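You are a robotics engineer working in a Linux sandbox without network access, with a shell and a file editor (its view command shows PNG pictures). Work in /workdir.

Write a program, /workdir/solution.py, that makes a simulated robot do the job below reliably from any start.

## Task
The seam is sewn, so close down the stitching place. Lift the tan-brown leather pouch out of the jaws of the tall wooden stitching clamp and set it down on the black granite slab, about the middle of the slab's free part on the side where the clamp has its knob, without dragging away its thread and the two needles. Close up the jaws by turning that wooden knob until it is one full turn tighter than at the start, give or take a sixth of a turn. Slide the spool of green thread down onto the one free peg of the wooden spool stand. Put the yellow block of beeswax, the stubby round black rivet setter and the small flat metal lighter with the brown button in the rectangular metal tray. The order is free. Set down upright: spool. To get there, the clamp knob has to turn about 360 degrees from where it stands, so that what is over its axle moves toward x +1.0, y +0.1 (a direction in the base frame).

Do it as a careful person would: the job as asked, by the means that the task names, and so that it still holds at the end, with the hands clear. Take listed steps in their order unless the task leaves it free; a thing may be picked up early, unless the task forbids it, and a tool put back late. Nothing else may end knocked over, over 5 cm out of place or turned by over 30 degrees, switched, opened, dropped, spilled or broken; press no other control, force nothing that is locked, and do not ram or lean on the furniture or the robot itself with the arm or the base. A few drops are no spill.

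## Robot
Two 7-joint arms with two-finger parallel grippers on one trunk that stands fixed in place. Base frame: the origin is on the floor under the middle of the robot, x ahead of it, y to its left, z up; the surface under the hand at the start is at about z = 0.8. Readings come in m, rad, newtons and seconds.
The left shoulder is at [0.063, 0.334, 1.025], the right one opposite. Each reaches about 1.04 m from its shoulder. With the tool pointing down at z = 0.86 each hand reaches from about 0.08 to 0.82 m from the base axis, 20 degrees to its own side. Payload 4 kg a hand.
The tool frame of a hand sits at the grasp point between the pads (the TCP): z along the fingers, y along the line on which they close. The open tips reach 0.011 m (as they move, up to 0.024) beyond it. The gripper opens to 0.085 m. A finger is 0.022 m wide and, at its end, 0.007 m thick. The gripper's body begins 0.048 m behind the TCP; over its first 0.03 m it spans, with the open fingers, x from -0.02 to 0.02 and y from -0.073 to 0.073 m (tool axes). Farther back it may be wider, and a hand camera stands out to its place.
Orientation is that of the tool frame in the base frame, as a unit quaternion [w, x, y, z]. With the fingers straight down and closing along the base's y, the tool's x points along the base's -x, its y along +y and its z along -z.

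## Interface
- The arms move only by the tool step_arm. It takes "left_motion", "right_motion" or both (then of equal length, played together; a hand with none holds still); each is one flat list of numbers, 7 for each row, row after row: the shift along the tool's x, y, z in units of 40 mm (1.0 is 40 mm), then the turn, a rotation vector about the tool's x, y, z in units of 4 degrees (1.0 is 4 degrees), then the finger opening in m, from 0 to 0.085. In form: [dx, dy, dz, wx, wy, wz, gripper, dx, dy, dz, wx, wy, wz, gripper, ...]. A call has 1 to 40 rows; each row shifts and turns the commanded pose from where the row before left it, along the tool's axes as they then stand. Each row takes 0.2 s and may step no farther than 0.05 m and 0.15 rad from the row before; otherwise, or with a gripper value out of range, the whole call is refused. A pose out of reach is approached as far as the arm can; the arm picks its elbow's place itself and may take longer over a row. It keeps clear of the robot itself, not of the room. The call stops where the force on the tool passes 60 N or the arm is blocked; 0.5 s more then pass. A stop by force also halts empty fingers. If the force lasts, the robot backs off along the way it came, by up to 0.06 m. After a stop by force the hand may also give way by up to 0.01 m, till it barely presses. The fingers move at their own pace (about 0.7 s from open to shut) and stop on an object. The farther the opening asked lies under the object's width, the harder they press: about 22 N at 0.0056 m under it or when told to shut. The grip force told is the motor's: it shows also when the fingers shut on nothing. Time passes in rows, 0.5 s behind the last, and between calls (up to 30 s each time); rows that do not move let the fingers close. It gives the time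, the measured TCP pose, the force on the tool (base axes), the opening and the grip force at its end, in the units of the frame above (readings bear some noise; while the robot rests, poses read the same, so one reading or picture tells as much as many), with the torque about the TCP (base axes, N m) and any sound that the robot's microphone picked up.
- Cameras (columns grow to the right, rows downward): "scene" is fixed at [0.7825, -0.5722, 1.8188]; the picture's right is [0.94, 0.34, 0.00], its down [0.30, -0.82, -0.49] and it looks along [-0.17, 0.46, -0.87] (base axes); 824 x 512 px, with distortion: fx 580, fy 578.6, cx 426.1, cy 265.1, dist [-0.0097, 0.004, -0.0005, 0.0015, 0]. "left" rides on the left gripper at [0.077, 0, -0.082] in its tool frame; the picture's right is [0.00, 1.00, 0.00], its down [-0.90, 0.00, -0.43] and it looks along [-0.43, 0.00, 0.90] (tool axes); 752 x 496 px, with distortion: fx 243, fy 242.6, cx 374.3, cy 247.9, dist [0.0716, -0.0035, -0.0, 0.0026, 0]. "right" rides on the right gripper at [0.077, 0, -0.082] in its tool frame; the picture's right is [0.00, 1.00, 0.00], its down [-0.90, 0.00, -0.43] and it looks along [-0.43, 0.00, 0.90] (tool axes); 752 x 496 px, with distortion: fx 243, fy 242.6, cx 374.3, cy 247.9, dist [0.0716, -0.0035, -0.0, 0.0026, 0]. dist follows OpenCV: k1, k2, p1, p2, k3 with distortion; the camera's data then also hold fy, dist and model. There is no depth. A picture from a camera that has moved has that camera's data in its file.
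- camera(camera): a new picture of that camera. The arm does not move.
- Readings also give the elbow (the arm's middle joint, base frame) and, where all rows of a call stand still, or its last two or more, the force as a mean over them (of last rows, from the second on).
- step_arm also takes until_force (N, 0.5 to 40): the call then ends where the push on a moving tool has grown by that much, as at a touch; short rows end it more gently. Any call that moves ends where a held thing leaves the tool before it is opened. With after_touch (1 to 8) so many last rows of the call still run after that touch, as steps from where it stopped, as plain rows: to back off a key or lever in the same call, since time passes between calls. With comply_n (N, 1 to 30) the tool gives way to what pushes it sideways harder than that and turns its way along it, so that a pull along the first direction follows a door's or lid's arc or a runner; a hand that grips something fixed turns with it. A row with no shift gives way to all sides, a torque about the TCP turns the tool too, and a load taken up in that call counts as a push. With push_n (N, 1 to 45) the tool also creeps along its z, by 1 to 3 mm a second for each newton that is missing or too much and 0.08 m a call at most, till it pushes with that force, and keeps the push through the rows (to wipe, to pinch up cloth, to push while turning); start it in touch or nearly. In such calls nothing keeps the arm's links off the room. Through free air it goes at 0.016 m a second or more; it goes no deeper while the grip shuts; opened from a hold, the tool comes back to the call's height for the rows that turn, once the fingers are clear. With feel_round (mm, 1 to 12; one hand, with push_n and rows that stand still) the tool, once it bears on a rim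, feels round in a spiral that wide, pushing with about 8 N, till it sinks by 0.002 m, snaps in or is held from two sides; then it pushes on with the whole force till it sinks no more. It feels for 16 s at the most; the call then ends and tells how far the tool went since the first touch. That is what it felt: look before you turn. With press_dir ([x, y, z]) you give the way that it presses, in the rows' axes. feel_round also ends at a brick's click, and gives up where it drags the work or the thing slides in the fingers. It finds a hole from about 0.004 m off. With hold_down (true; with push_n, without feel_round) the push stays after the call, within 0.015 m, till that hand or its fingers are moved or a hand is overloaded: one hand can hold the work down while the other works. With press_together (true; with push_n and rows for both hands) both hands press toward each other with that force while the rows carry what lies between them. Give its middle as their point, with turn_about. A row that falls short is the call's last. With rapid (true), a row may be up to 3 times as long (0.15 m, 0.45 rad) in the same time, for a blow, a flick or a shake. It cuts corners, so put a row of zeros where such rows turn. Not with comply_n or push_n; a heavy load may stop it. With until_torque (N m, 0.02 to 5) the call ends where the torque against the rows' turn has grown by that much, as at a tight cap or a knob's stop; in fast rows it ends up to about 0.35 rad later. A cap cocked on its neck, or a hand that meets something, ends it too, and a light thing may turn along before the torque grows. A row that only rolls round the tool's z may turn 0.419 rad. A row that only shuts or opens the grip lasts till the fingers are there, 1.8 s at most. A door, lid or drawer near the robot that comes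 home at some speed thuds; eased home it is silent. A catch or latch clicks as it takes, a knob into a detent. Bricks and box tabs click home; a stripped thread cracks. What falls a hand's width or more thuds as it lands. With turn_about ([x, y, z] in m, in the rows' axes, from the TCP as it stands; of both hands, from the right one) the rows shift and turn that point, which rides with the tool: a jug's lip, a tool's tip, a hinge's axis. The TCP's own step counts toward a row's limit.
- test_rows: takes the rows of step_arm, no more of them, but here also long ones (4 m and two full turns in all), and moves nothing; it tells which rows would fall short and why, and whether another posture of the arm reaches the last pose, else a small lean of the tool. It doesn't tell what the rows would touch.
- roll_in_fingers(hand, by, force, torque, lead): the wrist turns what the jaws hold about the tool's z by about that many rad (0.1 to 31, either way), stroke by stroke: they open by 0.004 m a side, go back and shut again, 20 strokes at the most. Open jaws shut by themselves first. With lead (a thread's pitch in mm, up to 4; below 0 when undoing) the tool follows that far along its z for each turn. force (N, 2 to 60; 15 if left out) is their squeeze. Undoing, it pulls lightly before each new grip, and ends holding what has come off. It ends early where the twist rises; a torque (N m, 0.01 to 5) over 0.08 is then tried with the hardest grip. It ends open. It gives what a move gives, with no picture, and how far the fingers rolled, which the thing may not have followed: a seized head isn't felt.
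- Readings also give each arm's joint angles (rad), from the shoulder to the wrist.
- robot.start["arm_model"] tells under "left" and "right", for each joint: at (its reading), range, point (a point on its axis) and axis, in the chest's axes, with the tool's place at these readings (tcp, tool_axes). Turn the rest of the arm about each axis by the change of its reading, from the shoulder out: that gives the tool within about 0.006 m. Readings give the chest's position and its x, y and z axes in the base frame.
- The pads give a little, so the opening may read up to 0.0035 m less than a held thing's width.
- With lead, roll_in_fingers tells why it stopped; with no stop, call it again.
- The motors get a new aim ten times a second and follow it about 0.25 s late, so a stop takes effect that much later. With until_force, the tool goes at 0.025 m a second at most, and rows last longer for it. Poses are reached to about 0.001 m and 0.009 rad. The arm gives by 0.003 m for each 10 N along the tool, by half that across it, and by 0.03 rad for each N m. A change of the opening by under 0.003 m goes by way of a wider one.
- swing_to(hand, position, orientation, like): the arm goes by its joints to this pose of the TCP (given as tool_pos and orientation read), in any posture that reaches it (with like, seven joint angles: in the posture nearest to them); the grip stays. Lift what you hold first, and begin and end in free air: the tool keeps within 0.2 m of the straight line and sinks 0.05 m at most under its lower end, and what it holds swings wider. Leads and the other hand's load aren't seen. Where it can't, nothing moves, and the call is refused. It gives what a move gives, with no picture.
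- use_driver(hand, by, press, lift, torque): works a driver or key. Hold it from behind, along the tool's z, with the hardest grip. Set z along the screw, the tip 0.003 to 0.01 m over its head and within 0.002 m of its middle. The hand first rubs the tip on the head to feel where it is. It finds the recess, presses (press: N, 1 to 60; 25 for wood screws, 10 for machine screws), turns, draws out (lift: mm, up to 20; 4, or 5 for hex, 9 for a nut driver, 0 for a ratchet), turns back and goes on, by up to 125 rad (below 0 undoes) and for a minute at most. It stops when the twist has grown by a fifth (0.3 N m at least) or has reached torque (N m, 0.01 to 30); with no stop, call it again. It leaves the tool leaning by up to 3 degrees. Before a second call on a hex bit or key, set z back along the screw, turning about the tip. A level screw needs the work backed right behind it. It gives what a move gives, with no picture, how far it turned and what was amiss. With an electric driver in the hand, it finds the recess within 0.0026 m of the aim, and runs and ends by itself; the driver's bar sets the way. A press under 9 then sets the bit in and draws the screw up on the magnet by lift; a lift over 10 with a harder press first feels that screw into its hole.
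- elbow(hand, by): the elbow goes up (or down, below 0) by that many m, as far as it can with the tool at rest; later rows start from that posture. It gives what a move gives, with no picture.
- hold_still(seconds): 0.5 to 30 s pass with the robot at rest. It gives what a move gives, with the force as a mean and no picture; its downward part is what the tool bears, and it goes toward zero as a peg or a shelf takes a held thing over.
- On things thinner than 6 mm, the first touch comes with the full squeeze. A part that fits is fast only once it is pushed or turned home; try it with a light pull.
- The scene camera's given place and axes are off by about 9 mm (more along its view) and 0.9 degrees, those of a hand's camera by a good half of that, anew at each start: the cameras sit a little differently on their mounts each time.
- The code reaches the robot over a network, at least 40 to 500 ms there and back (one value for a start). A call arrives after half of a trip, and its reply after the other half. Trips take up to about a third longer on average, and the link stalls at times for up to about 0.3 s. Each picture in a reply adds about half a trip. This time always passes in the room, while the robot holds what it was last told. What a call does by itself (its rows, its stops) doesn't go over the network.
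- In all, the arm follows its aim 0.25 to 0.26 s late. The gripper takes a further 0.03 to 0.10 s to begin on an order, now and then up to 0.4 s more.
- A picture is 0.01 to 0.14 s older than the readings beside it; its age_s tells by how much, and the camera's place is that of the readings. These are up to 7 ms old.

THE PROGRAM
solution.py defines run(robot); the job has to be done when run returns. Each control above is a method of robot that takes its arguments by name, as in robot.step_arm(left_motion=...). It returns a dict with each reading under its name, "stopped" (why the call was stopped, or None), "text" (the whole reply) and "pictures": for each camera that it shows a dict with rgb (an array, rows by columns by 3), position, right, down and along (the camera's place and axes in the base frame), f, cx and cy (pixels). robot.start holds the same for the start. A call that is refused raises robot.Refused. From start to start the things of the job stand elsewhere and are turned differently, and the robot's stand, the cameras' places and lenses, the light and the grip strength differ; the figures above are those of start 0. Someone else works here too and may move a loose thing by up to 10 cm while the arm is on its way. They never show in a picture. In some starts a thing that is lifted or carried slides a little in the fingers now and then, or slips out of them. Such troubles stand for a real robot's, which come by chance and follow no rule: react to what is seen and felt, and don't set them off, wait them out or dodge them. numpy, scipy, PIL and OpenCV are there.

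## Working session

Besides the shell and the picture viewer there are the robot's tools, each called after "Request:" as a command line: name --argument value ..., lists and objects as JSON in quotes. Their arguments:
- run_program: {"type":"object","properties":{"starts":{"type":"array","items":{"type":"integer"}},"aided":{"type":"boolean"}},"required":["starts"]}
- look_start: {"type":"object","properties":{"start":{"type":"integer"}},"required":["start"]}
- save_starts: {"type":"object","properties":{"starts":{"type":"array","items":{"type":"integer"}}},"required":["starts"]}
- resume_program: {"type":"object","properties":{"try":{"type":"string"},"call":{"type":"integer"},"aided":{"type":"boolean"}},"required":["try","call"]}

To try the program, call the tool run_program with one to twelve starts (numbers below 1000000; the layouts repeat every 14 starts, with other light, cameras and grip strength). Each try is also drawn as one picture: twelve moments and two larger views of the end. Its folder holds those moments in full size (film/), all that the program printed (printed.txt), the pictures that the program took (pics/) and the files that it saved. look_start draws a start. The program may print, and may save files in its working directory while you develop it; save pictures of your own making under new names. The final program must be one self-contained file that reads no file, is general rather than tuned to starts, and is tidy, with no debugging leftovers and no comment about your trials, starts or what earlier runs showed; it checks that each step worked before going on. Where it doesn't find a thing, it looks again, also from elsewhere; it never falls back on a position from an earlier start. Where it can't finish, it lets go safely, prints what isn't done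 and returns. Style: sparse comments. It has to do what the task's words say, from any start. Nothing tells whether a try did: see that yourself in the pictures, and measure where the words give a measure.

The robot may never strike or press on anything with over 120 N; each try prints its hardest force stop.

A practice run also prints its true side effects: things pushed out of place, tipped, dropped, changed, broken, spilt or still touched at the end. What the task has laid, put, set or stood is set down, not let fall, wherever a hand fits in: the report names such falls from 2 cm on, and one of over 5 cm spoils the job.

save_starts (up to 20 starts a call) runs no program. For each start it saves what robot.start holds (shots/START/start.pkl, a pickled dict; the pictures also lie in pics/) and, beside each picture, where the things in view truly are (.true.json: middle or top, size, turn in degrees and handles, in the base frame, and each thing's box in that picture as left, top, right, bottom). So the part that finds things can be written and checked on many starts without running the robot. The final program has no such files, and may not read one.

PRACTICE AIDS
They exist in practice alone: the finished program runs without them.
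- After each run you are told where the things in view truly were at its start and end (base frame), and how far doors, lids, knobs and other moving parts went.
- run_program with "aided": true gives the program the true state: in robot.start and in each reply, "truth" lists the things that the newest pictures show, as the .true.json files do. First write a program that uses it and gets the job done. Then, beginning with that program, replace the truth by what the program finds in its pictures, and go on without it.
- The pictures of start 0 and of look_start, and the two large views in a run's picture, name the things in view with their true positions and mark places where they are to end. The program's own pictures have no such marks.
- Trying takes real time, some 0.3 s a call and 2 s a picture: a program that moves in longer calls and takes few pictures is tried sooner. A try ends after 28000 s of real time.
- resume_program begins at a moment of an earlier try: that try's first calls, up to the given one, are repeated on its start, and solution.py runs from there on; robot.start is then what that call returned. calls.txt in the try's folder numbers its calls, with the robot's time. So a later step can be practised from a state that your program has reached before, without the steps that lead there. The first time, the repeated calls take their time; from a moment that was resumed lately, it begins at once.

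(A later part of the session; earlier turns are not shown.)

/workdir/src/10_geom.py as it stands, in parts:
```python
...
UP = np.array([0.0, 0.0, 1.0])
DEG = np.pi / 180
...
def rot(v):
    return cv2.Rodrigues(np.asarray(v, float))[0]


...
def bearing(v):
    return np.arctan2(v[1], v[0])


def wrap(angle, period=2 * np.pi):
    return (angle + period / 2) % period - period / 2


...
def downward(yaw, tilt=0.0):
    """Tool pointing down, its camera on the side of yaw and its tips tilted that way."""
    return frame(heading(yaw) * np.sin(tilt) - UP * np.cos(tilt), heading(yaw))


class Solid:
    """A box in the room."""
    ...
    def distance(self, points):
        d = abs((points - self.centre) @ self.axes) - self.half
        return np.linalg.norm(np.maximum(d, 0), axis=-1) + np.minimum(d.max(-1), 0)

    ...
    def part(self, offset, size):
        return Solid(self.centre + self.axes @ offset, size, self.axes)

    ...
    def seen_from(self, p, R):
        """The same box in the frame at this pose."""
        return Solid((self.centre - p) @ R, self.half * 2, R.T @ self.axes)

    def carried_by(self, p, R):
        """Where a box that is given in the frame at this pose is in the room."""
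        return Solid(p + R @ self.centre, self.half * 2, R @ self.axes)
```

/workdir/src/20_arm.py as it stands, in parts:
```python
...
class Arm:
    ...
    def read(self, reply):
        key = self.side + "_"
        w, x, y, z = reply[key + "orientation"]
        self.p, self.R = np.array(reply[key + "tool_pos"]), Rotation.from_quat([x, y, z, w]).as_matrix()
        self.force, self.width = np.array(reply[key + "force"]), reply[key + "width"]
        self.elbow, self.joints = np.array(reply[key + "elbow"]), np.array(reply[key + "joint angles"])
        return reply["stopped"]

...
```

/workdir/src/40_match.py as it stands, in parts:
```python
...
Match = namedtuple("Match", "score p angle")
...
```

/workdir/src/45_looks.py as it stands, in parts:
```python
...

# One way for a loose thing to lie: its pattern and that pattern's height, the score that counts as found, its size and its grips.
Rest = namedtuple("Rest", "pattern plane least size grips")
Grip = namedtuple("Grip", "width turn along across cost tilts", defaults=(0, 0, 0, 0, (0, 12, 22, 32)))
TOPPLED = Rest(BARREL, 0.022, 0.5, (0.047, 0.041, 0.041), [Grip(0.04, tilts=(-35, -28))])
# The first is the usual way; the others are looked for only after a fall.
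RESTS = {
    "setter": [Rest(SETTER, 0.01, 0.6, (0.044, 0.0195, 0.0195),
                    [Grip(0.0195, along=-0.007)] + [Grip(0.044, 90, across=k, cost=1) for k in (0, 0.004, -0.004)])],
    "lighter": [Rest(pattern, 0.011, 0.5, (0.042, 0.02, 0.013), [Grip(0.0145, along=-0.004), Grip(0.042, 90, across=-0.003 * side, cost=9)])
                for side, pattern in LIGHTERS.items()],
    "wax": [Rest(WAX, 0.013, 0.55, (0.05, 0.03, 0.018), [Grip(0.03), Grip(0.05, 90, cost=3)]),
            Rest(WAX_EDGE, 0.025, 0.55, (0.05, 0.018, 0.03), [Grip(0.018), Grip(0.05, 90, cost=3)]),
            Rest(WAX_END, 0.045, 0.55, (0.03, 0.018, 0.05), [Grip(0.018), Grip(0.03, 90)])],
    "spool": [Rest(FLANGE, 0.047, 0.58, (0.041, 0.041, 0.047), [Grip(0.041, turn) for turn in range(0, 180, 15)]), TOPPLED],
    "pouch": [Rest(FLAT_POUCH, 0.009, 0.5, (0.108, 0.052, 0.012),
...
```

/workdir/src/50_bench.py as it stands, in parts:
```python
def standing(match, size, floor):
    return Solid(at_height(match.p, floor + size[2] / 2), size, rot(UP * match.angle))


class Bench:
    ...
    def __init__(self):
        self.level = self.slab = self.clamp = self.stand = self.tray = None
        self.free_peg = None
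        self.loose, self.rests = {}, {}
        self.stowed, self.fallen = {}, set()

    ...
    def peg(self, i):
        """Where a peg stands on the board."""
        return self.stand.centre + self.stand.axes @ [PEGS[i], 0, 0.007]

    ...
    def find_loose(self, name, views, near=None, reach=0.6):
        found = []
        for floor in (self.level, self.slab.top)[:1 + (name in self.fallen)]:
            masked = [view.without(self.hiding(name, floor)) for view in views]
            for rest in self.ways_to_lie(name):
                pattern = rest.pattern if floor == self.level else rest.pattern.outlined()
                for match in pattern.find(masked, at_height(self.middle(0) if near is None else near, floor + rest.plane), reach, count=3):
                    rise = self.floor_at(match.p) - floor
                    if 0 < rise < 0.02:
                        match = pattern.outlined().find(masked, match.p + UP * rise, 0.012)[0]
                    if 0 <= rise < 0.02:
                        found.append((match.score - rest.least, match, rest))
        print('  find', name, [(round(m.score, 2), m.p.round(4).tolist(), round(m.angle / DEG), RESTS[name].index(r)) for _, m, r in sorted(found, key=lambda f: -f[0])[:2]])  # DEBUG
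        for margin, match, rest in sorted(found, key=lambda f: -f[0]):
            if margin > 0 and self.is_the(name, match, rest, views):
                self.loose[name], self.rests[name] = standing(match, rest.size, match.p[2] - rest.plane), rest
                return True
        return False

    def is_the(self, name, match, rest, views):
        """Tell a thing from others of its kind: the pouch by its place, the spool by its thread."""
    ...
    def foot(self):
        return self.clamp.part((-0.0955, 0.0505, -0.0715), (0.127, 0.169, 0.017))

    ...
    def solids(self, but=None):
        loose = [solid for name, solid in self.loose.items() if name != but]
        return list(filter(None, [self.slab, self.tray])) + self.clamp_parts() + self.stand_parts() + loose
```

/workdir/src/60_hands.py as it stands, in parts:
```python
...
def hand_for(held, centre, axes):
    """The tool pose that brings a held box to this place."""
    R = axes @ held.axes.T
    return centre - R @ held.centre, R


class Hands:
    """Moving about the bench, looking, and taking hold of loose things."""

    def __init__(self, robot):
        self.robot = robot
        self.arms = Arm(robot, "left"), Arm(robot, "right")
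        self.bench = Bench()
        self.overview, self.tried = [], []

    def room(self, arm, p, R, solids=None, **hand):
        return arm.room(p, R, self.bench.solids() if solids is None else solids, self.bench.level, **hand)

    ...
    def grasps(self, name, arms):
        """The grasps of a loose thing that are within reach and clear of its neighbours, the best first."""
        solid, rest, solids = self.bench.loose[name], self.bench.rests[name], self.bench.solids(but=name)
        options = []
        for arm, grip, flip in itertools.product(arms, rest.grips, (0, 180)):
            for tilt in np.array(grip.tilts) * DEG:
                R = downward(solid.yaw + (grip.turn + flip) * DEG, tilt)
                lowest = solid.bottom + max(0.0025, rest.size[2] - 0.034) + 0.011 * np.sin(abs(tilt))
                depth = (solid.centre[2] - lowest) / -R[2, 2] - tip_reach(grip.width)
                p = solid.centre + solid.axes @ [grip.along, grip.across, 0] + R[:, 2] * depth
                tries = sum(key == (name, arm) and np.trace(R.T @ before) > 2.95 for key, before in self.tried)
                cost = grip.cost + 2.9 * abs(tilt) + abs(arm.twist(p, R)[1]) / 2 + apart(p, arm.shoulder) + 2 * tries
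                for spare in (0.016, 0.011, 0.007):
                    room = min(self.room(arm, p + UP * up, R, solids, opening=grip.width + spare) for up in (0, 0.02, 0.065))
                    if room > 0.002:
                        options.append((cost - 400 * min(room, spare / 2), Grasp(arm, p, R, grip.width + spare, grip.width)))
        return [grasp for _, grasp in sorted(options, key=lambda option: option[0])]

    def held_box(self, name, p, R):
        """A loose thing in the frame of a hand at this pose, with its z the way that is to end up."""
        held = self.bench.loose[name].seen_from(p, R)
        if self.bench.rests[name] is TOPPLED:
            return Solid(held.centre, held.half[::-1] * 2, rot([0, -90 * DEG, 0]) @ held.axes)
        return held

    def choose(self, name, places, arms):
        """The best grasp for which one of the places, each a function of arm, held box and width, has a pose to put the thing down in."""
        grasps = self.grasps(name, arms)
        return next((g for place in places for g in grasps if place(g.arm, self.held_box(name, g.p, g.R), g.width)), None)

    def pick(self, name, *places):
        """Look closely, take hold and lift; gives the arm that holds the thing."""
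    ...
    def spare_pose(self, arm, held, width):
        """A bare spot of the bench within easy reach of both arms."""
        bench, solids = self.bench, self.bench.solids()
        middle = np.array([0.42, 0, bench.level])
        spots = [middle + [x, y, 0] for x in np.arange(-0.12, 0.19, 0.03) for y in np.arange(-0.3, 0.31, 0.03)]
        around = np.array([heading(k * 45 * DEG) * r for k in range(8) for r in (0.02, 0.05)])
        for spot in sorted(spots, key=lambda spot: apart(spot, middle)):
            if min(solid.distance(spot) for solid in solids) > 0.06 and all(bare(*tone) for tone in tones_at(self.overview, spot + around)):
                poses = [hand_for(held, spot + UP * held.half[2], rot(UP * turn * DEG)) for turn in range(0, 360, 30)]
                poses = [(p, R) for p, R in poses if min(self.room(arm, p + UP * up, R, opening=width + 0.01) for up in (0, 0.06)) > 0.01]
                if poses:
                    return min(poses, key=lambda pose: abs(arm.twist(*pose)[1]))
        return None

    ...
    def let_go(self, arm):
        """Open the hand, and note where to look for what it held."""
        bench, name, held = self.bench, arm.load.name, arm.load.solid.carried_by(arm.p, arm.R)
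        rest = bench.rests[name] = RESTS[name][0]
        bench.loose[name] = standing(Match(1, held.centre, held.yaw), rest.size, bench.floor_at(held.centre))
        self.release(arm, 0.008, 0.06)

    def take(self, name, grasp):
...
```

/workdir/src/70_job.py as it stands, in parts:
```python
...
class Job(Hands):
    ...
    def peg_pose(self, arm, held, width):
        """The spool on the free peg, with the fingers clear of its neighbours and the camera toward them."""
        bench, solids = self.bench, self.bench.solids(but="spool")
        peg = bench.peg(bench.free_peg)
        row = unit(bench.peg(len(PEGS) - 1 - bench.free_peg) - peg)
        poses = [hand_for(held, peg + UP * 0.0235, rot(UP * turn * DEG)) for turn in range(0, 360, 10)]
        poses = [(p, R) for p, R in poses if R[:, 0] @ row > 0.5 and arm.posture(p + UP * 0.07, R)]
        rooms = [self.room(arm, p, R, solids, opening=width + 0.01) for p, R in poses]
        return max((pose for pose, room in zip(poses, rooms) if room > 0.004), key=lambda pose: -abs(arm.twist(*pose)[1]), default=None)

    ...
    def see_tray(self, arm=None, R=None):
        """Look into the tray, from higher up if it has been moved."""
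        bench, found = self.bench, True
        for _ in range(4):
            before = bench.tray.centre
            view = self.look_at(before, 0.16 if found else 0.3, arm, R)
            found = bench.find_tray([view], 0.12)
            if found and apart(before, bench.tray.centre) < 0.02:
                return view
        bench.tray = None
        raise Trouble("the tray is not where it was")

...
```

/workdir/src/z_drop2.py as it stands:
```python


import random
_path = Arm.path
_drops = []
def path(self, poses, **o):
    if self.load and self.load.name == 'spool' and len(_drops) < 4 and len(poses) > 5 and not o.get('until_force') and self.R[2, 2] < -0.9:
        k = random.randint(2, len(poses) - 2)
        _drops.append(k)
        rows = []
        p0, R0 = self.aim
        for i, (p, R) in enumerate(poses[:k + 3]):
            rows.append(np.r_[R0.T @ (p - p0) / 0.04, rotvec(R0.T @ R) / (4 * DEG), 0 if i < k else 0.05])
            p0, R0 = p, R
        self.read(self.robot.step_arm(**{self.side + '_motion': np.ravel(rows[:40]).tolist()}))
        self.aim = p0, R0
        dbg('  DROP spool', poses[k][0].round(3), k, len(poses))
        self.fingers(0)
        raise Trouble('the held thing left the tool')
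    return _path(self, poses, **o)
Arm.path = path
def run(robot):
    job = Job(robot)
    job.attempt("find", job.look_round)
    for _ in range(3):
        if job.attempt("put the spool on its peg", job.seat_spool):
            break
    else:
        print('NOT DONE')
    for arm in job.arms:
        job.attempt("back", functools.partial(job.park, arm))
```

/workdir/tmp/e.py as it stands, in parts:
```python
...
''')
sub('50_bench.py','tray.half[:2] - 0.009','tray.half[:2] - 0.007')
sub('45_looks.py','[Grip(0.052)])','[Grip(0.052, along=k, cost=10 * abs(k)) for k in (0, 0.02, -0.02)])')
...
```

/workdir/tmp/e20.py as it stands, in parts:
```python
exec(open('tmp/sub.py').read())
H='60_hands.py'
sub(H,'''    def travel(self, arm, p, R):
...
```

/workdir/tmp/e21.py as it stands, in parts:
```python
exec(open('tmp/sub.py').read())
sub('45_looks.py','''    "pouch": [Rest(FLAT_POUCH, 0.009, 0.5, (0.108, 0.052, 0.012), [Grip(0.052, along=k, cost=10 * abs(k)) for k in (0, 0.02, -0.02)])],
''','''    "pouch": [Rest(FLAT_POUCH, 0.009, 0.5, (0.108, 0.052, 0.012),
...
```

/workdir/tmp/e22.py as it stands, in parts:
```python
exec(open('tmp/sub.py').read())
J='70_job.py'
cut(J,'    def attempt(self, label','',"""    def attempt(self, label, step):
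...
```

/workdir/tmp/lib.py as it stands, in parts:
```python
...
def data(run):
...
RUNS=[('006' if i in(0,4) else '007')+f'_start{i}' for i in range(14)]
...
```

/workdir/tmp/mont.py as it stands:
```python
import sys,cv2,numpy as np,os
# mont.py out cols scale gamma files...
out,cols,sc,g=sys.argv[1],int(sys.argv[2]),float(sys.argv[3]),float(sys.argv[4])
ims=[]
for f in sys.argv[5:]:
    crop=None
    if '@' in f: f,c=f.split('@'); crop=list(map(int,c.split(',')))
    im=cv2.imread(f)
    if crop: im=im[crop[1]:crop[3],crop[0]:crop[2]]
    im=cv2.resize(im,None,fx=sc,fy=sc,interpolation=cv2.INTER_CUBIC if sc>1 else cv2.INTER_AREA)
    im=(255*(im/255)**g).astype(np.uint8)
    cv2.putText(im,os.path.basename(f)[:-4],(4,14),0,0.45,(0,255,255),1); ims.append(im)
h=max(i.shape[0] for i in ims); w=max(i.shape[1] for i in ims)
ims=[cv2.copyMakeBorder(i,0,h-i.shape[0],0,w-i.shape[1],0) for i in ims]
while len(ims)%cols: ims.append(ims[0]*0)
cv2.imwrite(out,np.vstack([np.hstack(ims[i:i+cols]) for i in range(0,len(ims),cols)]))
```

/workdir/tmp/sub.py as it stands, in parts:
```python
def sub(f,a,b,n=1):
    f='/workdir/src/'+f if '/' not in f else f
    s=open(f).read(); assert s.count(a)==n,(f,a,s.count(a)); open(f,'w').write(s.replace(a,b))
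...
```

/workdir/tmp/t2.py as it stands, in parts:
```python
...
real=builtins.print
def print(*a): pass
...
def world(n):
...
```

```bash
cd /workdir; for s in 0 1 2 6 8 9 11 13; do echo "=== $s"; grep -E 'DROP|take|find spool|pic|relay|!!|seated' runs/016_start$s/dbg.txt | sed -E 's/^ +\[pic ([0-9]+).*/p\1/; s/find spool \[\(([^)]*)\).*/F \1/; s/!! Trouble.*left the tool.*/X/; s/take spool/T/' | tr -s ' ' | tr '\n' ' ' | sed 's/X /X\n/g' | cut -c1-520 | head -9; echo; done; cat tmp/p.sh
```

```text
=== 0
 F 0.76, [0.5436, 0.3496, 0.8472], 0, 0 p10  F 0.76, [0.5435, 0.3495, 0.8472], 0, 0  T left [0.5435 0.3495 0.8355] [ 0. -0. 0.] -2 0.057 p11  DROP spool [ 0.469 -0.022 0.916] 16 19 X
p12  F 0.67, [0.5244, -0.0513, 0.8472], 0, 0 p13  F 0.86, [0.5246, -0.0511, 0.8472], 0, 0  T right [ 0.5246 -0.0511 0.8355] [ 0. -0. 0.] -1 0.057 p14  DROP spool [ 0.54 -0.05 0.901] 3 8 X
p15  F 0.48, [0.4632, -0.066, 0.8362], 1, 1 p16  F 0.85, [0.5677, -0.0527, 0.8472], 0, 0 p17  F 0.84, [0.5677, -0.0525, 0.8472], 0, 0  T right [ 0.5677 -0.0525 0.8355] [ 0. -0. 0.] -14 0.057 p18  DROP spool [ 0.452 -0.048 0.917] 9 11 X
p19  F 0.68, [0.5248, -0.0496, 0.8222], -2, 1 p20  F 0.68, [0.5228, -0.0498, 0.8222], -1, 1  T left [ 0.5167 -0.0497 0.8321] [ -0. -28. 0.] -130 0.056 p21 X
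p22  F 0.7, [0.5238, -0.0483, 0.8222], -1, 1  T left [ 0.5177 -0.0483 0.8321] [ -0. -28. 0.] -130 0.056 p23  relay spool X
p24  F 0.75, [0.5046, -0.1255, 0.8222], -92, 1 p25  F 0.7, [0.5061, -0.1261, 0.8222], -92, 1  T right [ 0.5058 -0.1339 0.8319] [35. -1. 0.] -94 0.056 p26 X
p27  F 1.0, [0.4586, -0.0713, 0.8612], 0, 0  T left [ 0.4586 -0.0713 0.8495] [ 0. -0. 0.] 1 0.057 p28  DROP spool [ 0.458 -0.069 0.922] 3 18 X
p29  F 0.47, [0.4617, -0.0682, 0.8362], -1, 1 p30  F 0.82, [0.5031, -0.1844, 0.8222], -79, 1 p31  F 0.71, [0.5025, -0.1804, 0.8222], -78, 1  T right [ 0.5042 -0.188 0.8319] [34. 8. -0.] -74 0.056 p32 X
p33  F 0.73, [0.5015, -0.1742, 0.8222], -75, 1  T right [ 0.5036 -0.1818 0.8319] [34. 9. -0.] -72 0.056 p34 p35 p36  seated 0.88 [0.0011 0.0006 0. ] 

=== 1
 F 0.82, [0.5236, 0.2757, 0.8475], 0, 0 p10  F 0.82, [0.5234, 0.2752, 0.8475], 0, 0  T left [0.5234 0.2752 0.8359] [ 0. -0. 0.] 7 0.057 p11  DROP spool [0.537 0.158 0.901] 6 13 X
p12  F 0.74, [0.5, 0.1373, 0.8225], 18, 1 p13  F 0.7, [0.4989, 0.1362, 0.8225], 19, 1 !! Trouble('no room to grip the spool')  p14  F 0.7, [0.499, 0.1365, 0.8225], 19, 1 !! Trouble('no room to grip the spool')  p15  F 0.7, [0.4991, 0.1366, 0.8225], 19, 1 !! Trouble('no room to grip the spool')  p16  F 0.7, [0.499, 0.1366, 0.8225], 19, 1 !! Trouble('no room to grip the spool')  p17  F 0.7, [0.499, 0.1366, 0.8225], 19, 1 !! Trouble('no room to grip the spool')  p18  F 0.7, [0.499, 0.1366, 0.8225], 19, 1 !! Trouble('n

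=== 2
 F 0.81, [0.3846, 0.109, 0.8471], 0, 0 p10  F 0.91, [0.3848, 0.1094, 0.8471], 0, 0  T left [0.3848 0.1094 0.8354] [ 0. -0. 0.] 5 0.057 p11  DROP spool [0.423 0.077 0.899] 6 16 X
p12  F 0.72, [0.4212, 0.0883, 0.8471], 0, 0 p13  F 0.89, [0.4211, 0.0882, 0.8471], 0, 0  T left [0.4211 0.0882 0.8354] [ 0. -0. 0.] 34 0.057 p14  DROP spool [0.431 0.071 0.901] 6 13 X
p15  F 0.75, [0.3921, 0.0733, 0.8221], -3, 1 p16  F 0.73, [0.392, 0.074, 0.8221], -3, 1 !! Trouble('no room to grip the spool')  p17  F 0.74, [0.3918, 0.0739, 0.8221], -3, 1 !! Trouble('no room to grip the spool')  p18  F 0.73, [0.3918, 0.0739, 0.8221], -3, 1 !! Trouble('no room to grip the spool')  p19  F 0.74, [0.3908, 0.0739, 0.8221], -3, 1 !! Trouble('no room to grip the spool')  p20  F 0.73, [0.3911, 0.0739, 0.8221], -3, 1 !! Trouble('no room to grip the spool')  p21  F 0.73, [0.3907, 0.074, 0.8221], -3, 1 !! 

=== 6
 F 0.62, [0.4518, 0.671, 0.8472], 0, 0 p10  F 0.75, [0.4525, 0.6711, 0.8472], 0, 0  T left [0.4525 0.6711 0.8356] [ 0. -0. 0.] 4 0.057 p11  DROP spool [0.49 0.587 0.894] 4 19 X
p12  F 0.68, [0.4853, 0.602, 0.8472], 0, 0 p13  F 0.82, [0.4856, 0.602, 0.8472], 0, 0  T left [0.4856 0.602 0.8356] [ 0. -0. 0.] -2 0.057 p14  DROP spool [0.465 0.455 0.905] 7 16 X
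p15  F 0.81, [0.4554, 0.4344, 0.8472], 0, 0 p16  F 0.82, [0.4556, 0.4346, 0.8472], 0, 0  T left [0.4556 0.4346 0.8356] [ 0. -0. 0.] 1 0.057 p17 p18  F 0.75, [0.4446, 0.3669, 0.8472], 0, 0 p19  F 0.86, [0.4446, 0.367, 0.8472], 0, 0  T left [0.4446 0.367 0.8356] [ 0. -0. 0.] -5 0.057 p20  DROP spool [0.452 0.308 0.898] 4 12 X
p21  F 0.81, [0.4515, 0.3225, 0.8472], 0, 0 p22  F 0.88, [0.4514, 0.3224, 0.8472], 0, 0  T left [0.4514 0.3224 0.8356] [ 0. -0. 0.] -13 0.057 p23  DROP spool [0.454 0.303 0.897] 4 12 X
p24  F 0.89, [0.4521, 0.3129, 0.8472], 0, 0 p25  F 0.93, [0.4518, 0.3129, 0.8472], 0, 0  T left [0.4518 0.3129 0.8356] [ 0. -0. 0.] -27 0.057 p26 p27 p28  seated 0.76 [0. 0.0001 0. ] 

=== 8
 F 0.68, [0.2188, 0.4419, 0.8469], 0, 0 p10  F 0.83, [0.2192, 0.4416, 0.8469], 0, 0  T right [0.2177 0.4359 0.8377] [21. -6. 0.] -4 0.057 p11  DROP spool [0.287 0.223 0.918] 8 11 X
p12  F 0.73, [0.3919, 0.2426, 0.8219], -81, 1 p13  F 0.72, [0.3934, 0.2406, 0.8219], -83, 1  T right [0.3944 0.2328 0.8316] [35. 4. -0.] -131 0.056 p14 p15 p16  seated 0.92 [0.0005 0.0004 0. ] 

=== 9
 F 0.75, [0.3808, 0.5833, 0.8475], 0, 0 p10  F 0.79, [0.3803, 0.5835, 0.8475], 0, 0  T left [0.3803 0.5835 0.8358] [ 0. -0. 0.] 7 0.057 p11  DROP spool [0.517 0.366 0.902] 10 20 X
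p12  F 0.64, [0.5223, 0.3591, 0.8475], 0, 0 p13  F 0.81, [0.5228, 0.3595, 0.8475], 0, 0  T left [0.5228 0.3595 0.8358] [ 0. -0. 0.] -3 0.057 p14  DROP spool [0.517 0.359 0.902] 5 16 X
p15  F 0.83, [0.5213, 0.3515, 0.8475], 0, 0 p16  F 0.76, [0.5214, 0.3509, 0.8475], 0, 0  T left [0.5214 0.3509 0.8358] [ 0. -0. 0.] 13 0.057 p17  DROP spool [0.519 0.351 0.896] 3 15 X
p18  F 0.83, [0.5191, 0.352, 0.8475], 0, 0  T left [0.5191 0.352 0.8358] [ 0. -0. 0.] -17 0.057 p19  DROP spool [0.518 0.352 0.898] 5 17 X
p20  F 0.8, [0.5175, 0.3598, 0.8475], 0, 0  T left [0.5175 0.3598 0.8358] [ 0. -0. 0.] 27 0.057 p21 p22 p23  seated 0.78 [0.0001 0. 0. ] 

=== 11
 F 0.8, [0.3884, 0.4455, 0.8473], 0, 0 p10  F 0.85, [0.388, 0.4454, 0.8473], 0, 0  T left [0.388 0.4454 0.8356] [ 0. -0. 0.] -4 0.057 p11  DROP spool [0.383 0.328 0.908] 8 13 X
p12  F 0.48, [0.3138, 0.2849, 0.8363], 1, 1 p13  F 0.82, [0.405, 0.3353, 0.8473], 0, 0 p14  F 0.88, [0.4052, 0.3352, 0.8473], 0, 0  T left [0.4052 0.3352 0.8356] [ 0. -0. 0.] 0 0.057 p15  DROP spool [0.302 0.299 0.917] 10 12 X
p16  F 1.02, [0.3281, 0.3055, 0.8613], 0, 0 p17  F 1.06, [0.3277, 0.3051, 0.8613], 0, 0  T left [0.3277 0.3051 0.8496] [ 0. -0. 0.] -24 0.057 p18  DROP spool [0.339 0.301 0.91 ] 9 14 X
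p19  F 0.75, [0.3959, 0.3067, 0.8223], 4, 1 p20  F 0.7, [0.3906, 0.3057, 0.8223], 5, 1  T right [0.3828 0.305 0.832 ] [ 3. -35. 0.] 108 0.056 p21 p22 p23  seated 0.93 [0.0003 0.0006 0. ] 

=== 13
 F 0.72, [0.3861, 0.5629, 0.8469], 0, 0 p10  F 0.77, [0.3865, 0.5629, 0.8469], 0, 0  T left [0.3865 0.5629 0.8352] [ 0. -0. 0.] -6 0.057 p11  DROP spool [0.512 0.382 0.899] 8 20 X
p12  F 0.87, [0.506, 0.3891, 0.8469], 0, 0 p13  F 0.88, [0.5063, 0.3897, 0.8469], 0, 0  T left [0.5063 0.3897 0.8352] [ 0. -0. 0.] -7 0.057 p14  DROP spool [0.486 0.3 0.905] 8 16 X
p15  F 0.78, [0.4646, 0.3021, 0.8219], 31, 1 p16  F 0.73, [0.4615, 0.3005, 0.8219], 33, 1  T left [0.4666 0.3038 0.8318] [-15. 24. 0.] 27 0.051000000000000004 p17  relay spool p18  F 0.89, [0.4233, -0.0012, 0.8469], 0, 0  T left [ 0.4233 -0.0012 0.8352] [ 0. -0. 0.] -2 0.057 p19  DROP spool [0.402 0.041 0.903] 11 19 X
p20  F 0.5, [0.3653, 0.1228, 0.8359], 0, 1 p21  F 0.83, [0.4071, 0.0255, 0.8469], 0, 0 p22  F 0.88, [0.4075, 0.0256, 0.8469], 0, 0  T right [0.4075 0.0256 0.8352] [ 0. -0. 0.] -1 0.057 p23  DROP spool [0.351 0.15 0.918] 7 9 X
p24  F 0.95, [0.3627, 0.1306, 0.8609], 0, 0 p25  F 0.98, [0.363, 0.1307, 0.8609], 0, 0  T left [0.363 0.1307 0.8492] [ 0. -0. 0.] 4 0.057 p26 p27 p28  seated 0.75 [ 0.0001 -0.0001 0. ] 

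#!/bin/bash
# p.sh run cols scale idx[@crop]...
r=$1; c=$2; s=$3; shift 3; fs=($(ls /workdir/runs/$r/pics/*.png | grep -v -e '/000_' -e scene)); a=()
for i in "$@"; do n=${i%%@*}; x=""; [[ $i == *@* ]] && x="@${i#*@}"; a+=("${fs[$n]}$x"); done
python /workdir/tmp/mont.py /workdir/tmp/a.png $c $s 0.8 "${a[@]}"
```

```bash
cd /workdir; cat tmp/mont.py; tmp/p.sh 016_start13 3 3 11@290,130,460,280 19@290,130,460,280 26@290,130,460,280 16@290,130,460,280 17@290,130,460,280 28@290,130,460,280
```

```text
import sys,cv2,numpy as np,os
# mont.py out cols scale gamma files...
out,cols,sc,g=sys.argv[1],int(sys.argv[2]),float(sys.argv[3]),float(sys.argv[4])
ims=[]
for f in sys.argv[5:]:
    crop=None
    if '@' in f: f,c=f.split('@'); crop=list(map(int,c.split(',')))
    im=cv2.imread(f)
    if crop: im=im[crop[1]:crop[3],crop[0]:crop[2]]
    im=cv2.resize(im,None,fx=sc,fy=sc,interpolation=cv2.INTER_CUBIC if sc>1 else cv2.INTER_AREA)
    im=(255*(im/255)**g).astype(np.uint8)
    cv2.putText(im,os.path.basename(f)[:-4],(4,14),0,0.45,(0,255,255),1); ims.append(im)
h=max(i.shape[0] for i in ims); w=max(i.shape[1] for i in ims)
ims=[cv2.copyMakeBorder(i,0,h-i.shape[0],0,w-i.shape[1],0) for i in ims]
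while len(ims)%cols: ims.append(ims[0]*0)
cv2.imwrite(out,np.vstack([np.hstack(ims[i:i+cols]) for i in range(0,len(ims),cols)]))
```

View /workdir/tmp/a.png

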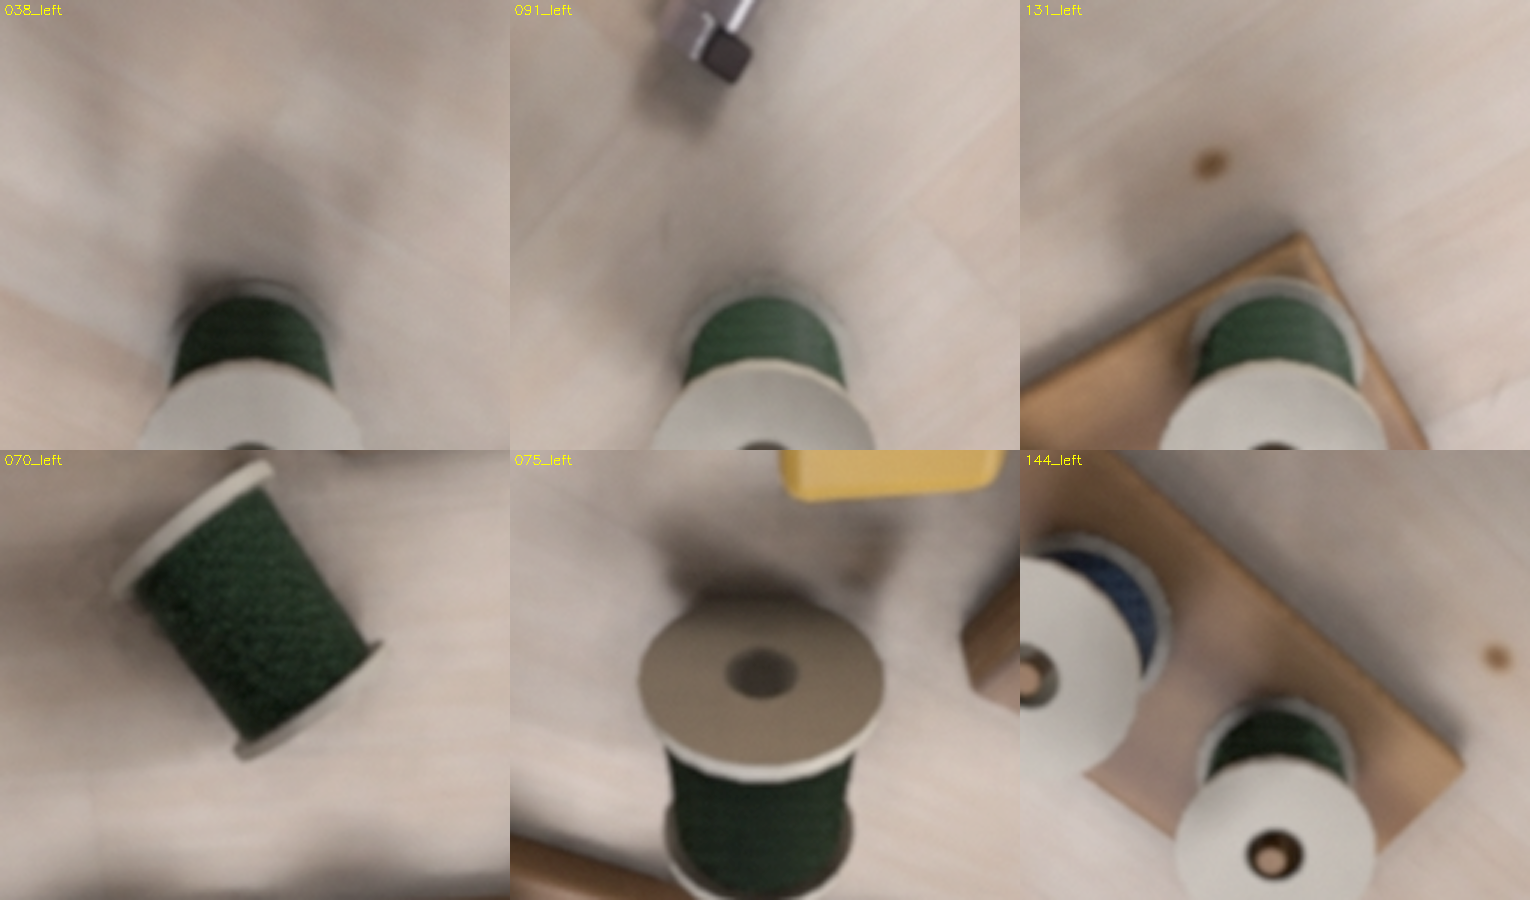

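```bash
cd /workdir; for s in 0 8 11 13; do echo == $s; grep -A4 -E 'take spool .*\[ ?-?[0-9]+\. +-?[0-9]+\. +-?0\.\]' runs/016_start$s/dbg.txt | grep -v pic | grep -A3 -E 'take.*(2[0-9]|3[0-9])\. ' | cut -c1-140; done; tmp/p.sh 016_start0 3 0.6 21 23 26 32 34 35
```

```text
== 0
  take spool left [ 0.5167 -0.0497  0.8321] [ -0. -28.   0.] -130 0.056
  again 0.55 [0.016  0.0004 0.    ] 1
  grip False [0.0003 0.0009 0.0017] 0.0384 [-0.3  0.6 -0.1]
!! Trouble('the left arm stopped: stopped in row 4 (left hand): the held thing left the tool; the commanded pose is now the measured one') 
--
  take spool left [ 0.5177 -0.0483  0.8321] [ -0. -28.   0.] -130 0.056
  again 0.53 [ 0.016  -0.0004  0.    ] 0
  grip False [ 0.     -0.0005  0.0001] 0.0381 [-0.8 -0.2  0.2]
  relay spool
--
  take spool right [ 0.5058 -0.1339  0.8319] [35. -1.  0.] -94 0.056
  again 0.37 [-0.0001  0.016   0.    ] 0
  grip False [ 0.0001  0.0005 -0.0004] 0.0381 [-0.3  0.1  0.6]
!! Trouble('the right arm stopped: stopped in row 26 (right hand): the held thing left the tool; the commanded pose is now the measured one'
--
  take spool right [ 0.5042 -0.188   0.8319] [34.  8. -0.] -74 0.056
  again 0.44 [-0.0041  0.016   0.    ] 1
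  grip False [0.0002 0.0015 0.0001] 0.0379 [ 0.4 -0.2  0.3]
!! Trouble('the right arm stopped: stopped in row 9 (right hand): the held thing left the tool; the commanded pose is now the measured one')
--
  take spool right [ 0.5036 -0.1818  0.8319] [34.  9. -0.] -72 0.056
  again 0.44 [-0.0055  0.016   0.    ] 2
  grip False [0.0001 0.0017 0.0004] 0.0378 [0.1 0.  1. ]
== 8
  take spool right [0.2177 0.4359 0.8377] [21. -6.  0.] -4 0.057
  again 0.79 [-0.0001  0.0001  0.    ] 0
  grip False [-0.0011 -0.001  -0.0011] 0.0399 [0.6 0.1 0.3]
  DROP spool [0.287 0.223 0.918] 8 11
--
  take spool right [0.3944 0.2328 0.8316] [35.  4. -0.] -131 0.056
  again 0.39 [-0.0025  0.016   0.    ] -1
  grip False [-0.0007  0.0012  0.001 ] 0.0381 [-0.6  0.   3. ]
== 11
== 13
  take spool left [0.4666 0.3038 0.8318] [-15.  24.   0.] 27 0.051000000000000004
  again 0.52 [-0.016  -0.0107  0.    ] 2
  grip False [-0.0005 -0.0001  0.0014] 0.0381 [ 0.2 -0.1 -0.2]
  relay spool
```

View /workdir/tmp/a.png

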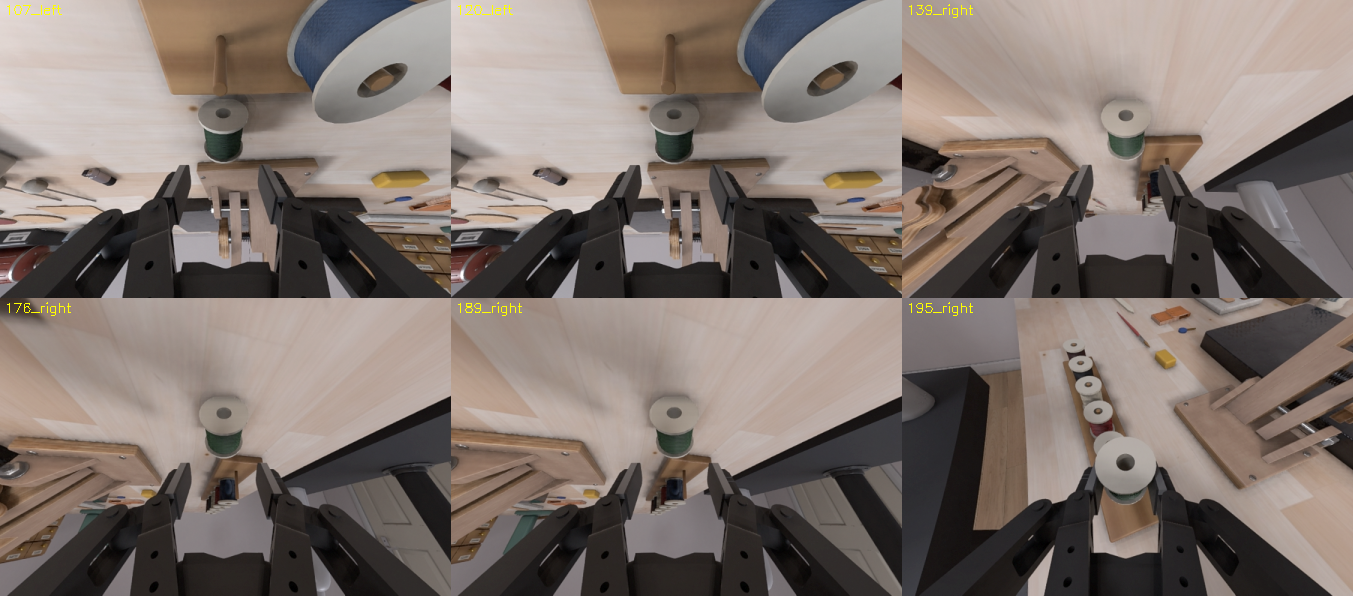

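```bash
cd /workdir; cat > tmp/e23.py <<'E'
exec(open('tmp/sub.py').read())
L,B,H,J='45_looks.py','50_bench.py','60_hands.py','70_job.py'
sub(L,'''# One way for a loose thing to lie: its pattern and that pattern's height, the score that counts as found, its size and its grips.
Rest = namedtuple("Rest", "pattern plane least size grips")
''','''# One way for a loose thing to lie: its pattern and that pattern's height, the score that counts as found, its size,
# its grips and how far above its base the finger tips stay.
Rest = namedtuple("Rest", "pattern plane least size grips tips", defaults=(0.0025,))
''')
sub(L,'''[Grip(0.04, tilts=(-35, -28))])''','''
               [Grip(0.04, tilts=(-35, -28)), Grip(0.04, cost=9, tilts=(0, 12, 22)), Grip(0.047, 90, cost=9, tilts=(0, 12))])''')
sub(L,'0.041, 0.041), \n','0.041, 0.041),\n')
sub(L,'[Grip(0.018), Grip(0.03, 90)])]','[Grip(0.018), Grip(0.03, 90)], 0.016)]')
sub(L,'for turn in range(0, 180, 15)]), TOPPLED]','for turn in range(0, 180, 15)], 0.013), TOPPLED]')
sub(H,'solid.bottom + max(0.0025, rest.size[2] - 0.034) + 0.011','solid.bottom + rest.tips + 0.011')
sub(H,'''        """A loose thing in the frame of a hand at this pose, with its z the way that is to end up."""
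        held = self.bench.loose[name].seen_from(p, R)
        if self.bench.rests[name] is TOPPLED:
            return Solid(held.centre, held.half[::-1] * 2, rot([0, -90 * DEG, 0]) @ held.axes)
''','''        """A loose thing in the frame of a hand at this pose, with its z the way that is to end up; a slanting hand rights the spool."""
        held = self.bench.loose[name].seen_from(p, R)
        if is_toppled(held) and R[2, 2] > -0.9:
            return Solid(held.centre, held.half[::-1] * 2, held.axes @ rot([0, 90 * DEG, 0]))
''')
sub(H,'''class Hands:
''','''def is_toppled(solid):
    return np.allclose(solid.half * 2, TOPPLED.size)


class Hands:
''')
sub(H,'''                poses = [hand_for(held, spot + UP * held.half[2], rot(UP * turn * DEG)) for turn in range(0, 360, 30)]
''','''                turns = np.arange(0, 360, 30) * DEG
                if is_toppled(held):
                    turns = [turn for turn in turns if self.room(arm, spot + UP * 0.025, downward(turn, -35 * DEG), opening=0.056) > 0.005]
                poses = [hand_for(held, spot + UP * held.half[2], rot(UP * turn)) for turn in turns]
''')
sub(H,'''        for _ in range(3):
            arm = self.pick(''','''        for _ in range(4):
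            arm = self.pick(''')
sub(H,'''        rest = bench.rests[name] = RESTS[name][0]
''','''        if name == "spool":
            bench.spool_foot = held.centre - held.axes[:, held.half.argmax()] * 0.3
        rest = bench.rests[name] = RESTS[name][0]
''')
sub(B,'''        self.free_peg = None
''','''        self.free_peg = self.spool_foot = None
''')
sub(B,'''            if margin > 0 and self.is_the(name, match, rest, views):
''','''            if margin > 0 and self.is_the(name, match, rest, views):
                if rest is TOPPLED and self.spool_foot is not None:  # its ends look alike, but the top points away from where it fell
                    ahead = bearing(match.p - self.spool_foot)
                    match = match._replace(angle=ahead + wrap(match.angle - ahead, np.pi))
                    print('  top', (match.p - self.spool_foot).round(3), round(match.angle / DEG))  # DEBUG
''')
sub(J,'''        """The spool on the free peg, with the fingers clear of its neighbours and the camera toward them."""
''','''        """The spool on the free peg, with the fingers clear of its neighbours and the camera toward them."""
        if is_toppled(held):
            return None
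''')
sub('z_drop2.py','poses[:k + 3]','poses[:k + 2]')
sub('z_drop2.py',"k = random.randint(2, len(poses) - 2)","k = random.randint(len(poses) // 3, len(poses) - 3)")
sub('z_drop2.py',"and self.R[2, 2] < -0.9:","and self.R[2, 2] < -0.9 and not _topples:")
sub('z_drop2.py',"_drops = []\n","_drops = []\n_topples = []\n_take = Hands.take\ndef take(self, name, grasp):\n    if self.bench.rests[name] is TOPPLED: _topples.append(1)\n    return _take(self, name, grasp)\nHands.take = take\n")
sub('z_drop2.py',"len(_drops) < 4","len(_drops) < 6")
sub('z_drop2.py',"for _ in range(3):","for _ in range(4):")
E
python tmp/e23.py; ./build.sh; grep -n 'TOPPLED' src/[1-9]*.py | cut -c1-150
cat > tmp/t14.py <<'E'
__name__='x'
exec(open('tmp/t2.py').read())
import sys
rng=np.random.default_rng(1)
for n in map(int,sys.argv[1:]):
    job=world(n); b=job.bench; b.fallen=set(); t=time.time(); job.overview=data(RUNS[n])[0]['survey']
    for a in job.arms: a.aim=a.home; a.p,a.R=a.home
    s0=b.loose.pop('spool').centre; peg=b.peg(b.free_peg); out=[]
    while len(out)<14:
        p=s0+(peg-s0)*rng.uniform(0.2,1)+np.r_[rng.normal(0,0.04,2)+[0.04,0],0]
        sol=standing(Match(1,p,rng.uniform(0,2*np.pi)),TOPPLED.size,b.level)
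        if min(o.distance(sol.centre) for o in b.solids(but='spool')+[b.stand.part((0,0,0),(0.38,0.07,0.05)),b.foot().part((0,0,0),(0.127,0.169,0.05))])<0.022: continue
        s=''
        for k in range(4):
            b.loose['spool']=sol; b.rests['spool']=TOPPLED if is_toppled(sol) else RESTS['spool'][0]
            g=job.choose('spool',[job.peg_pose,job.spare_pose],job.arms)
            if not g: s+='.'; break
            held=job.held_box('spool',g.p,g.R); del b.loose['spool']
            if job.peg_pose(g.arm,held,g.width): s+='#'; break
            sol=held.carried_by(*job.spare_pose(g.arm,held,g.width)); s+='v' if is_toppled(sol) else 'r'
        b.loose.pop('spool',None); out.append(s)
    real(n,*sorted(out),round(time.time()-t),flush=True)
E
python tmp/t14.py 0 2 3 7 & python tmp/t14.py 1 9 11 12 > tmp/o2.txt; wait; cat tmp/o2.txt
```

```text
1462 solution.py
src/45_looks.py:64:TOPPLED = Rest(BARREL, 0.022, 0.5, (0.047, 0.041, 0.041),
src/45_looks.py:75:    "spool": [Rest(FLANGE, 0.047, 0.58, (0.041, 0.041, 0.047), [Grip(0.041, turn) for turn in range(0, 180, 15)], 0.013), TOPPLED],
src/50_bench.py:124:                if rest is TOPPLED and self.spool_foot is not None:  # its ends look alike, but the top points away from where it 
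src/50_bench.py:136:        if rest is TOPPLED:
src/60_hands.py:18:    return np.allclose(solid.half * 2, TOPPLED.size)
src/60_hands.py:196:            view = self.look_at(before, 0.17, grasp and grasp.arm, grasp.R if grasp and bench.rests[name] is not TOPPLED else None
src/60_hands.py:272:        if rest is not TOPPLED and (match.score < 0.5 * rest.least or apart(match.p, top) > 0.008):
0 # # # # # # v# v# v# v# v# v# v# v# 20
2 # . r# r# v# v# v# v# v# v# v# v# v# vr# 30
3 . . r# r# r# r# v# v# v# v# v# v# v# v# 20
7 # # # # r# v# v# v# v# v# v# v# v# v# 30
1 # # # # # . v# v# v# v# v# v# v# v# 9
9 # # # # # . v# v# v# v# v# v# v# v# 23
11 # # # . . v# v# v# v# v# v# v# v# v# 15
12 # # # # . . . . v# v# v# v# v# vr# 7
```

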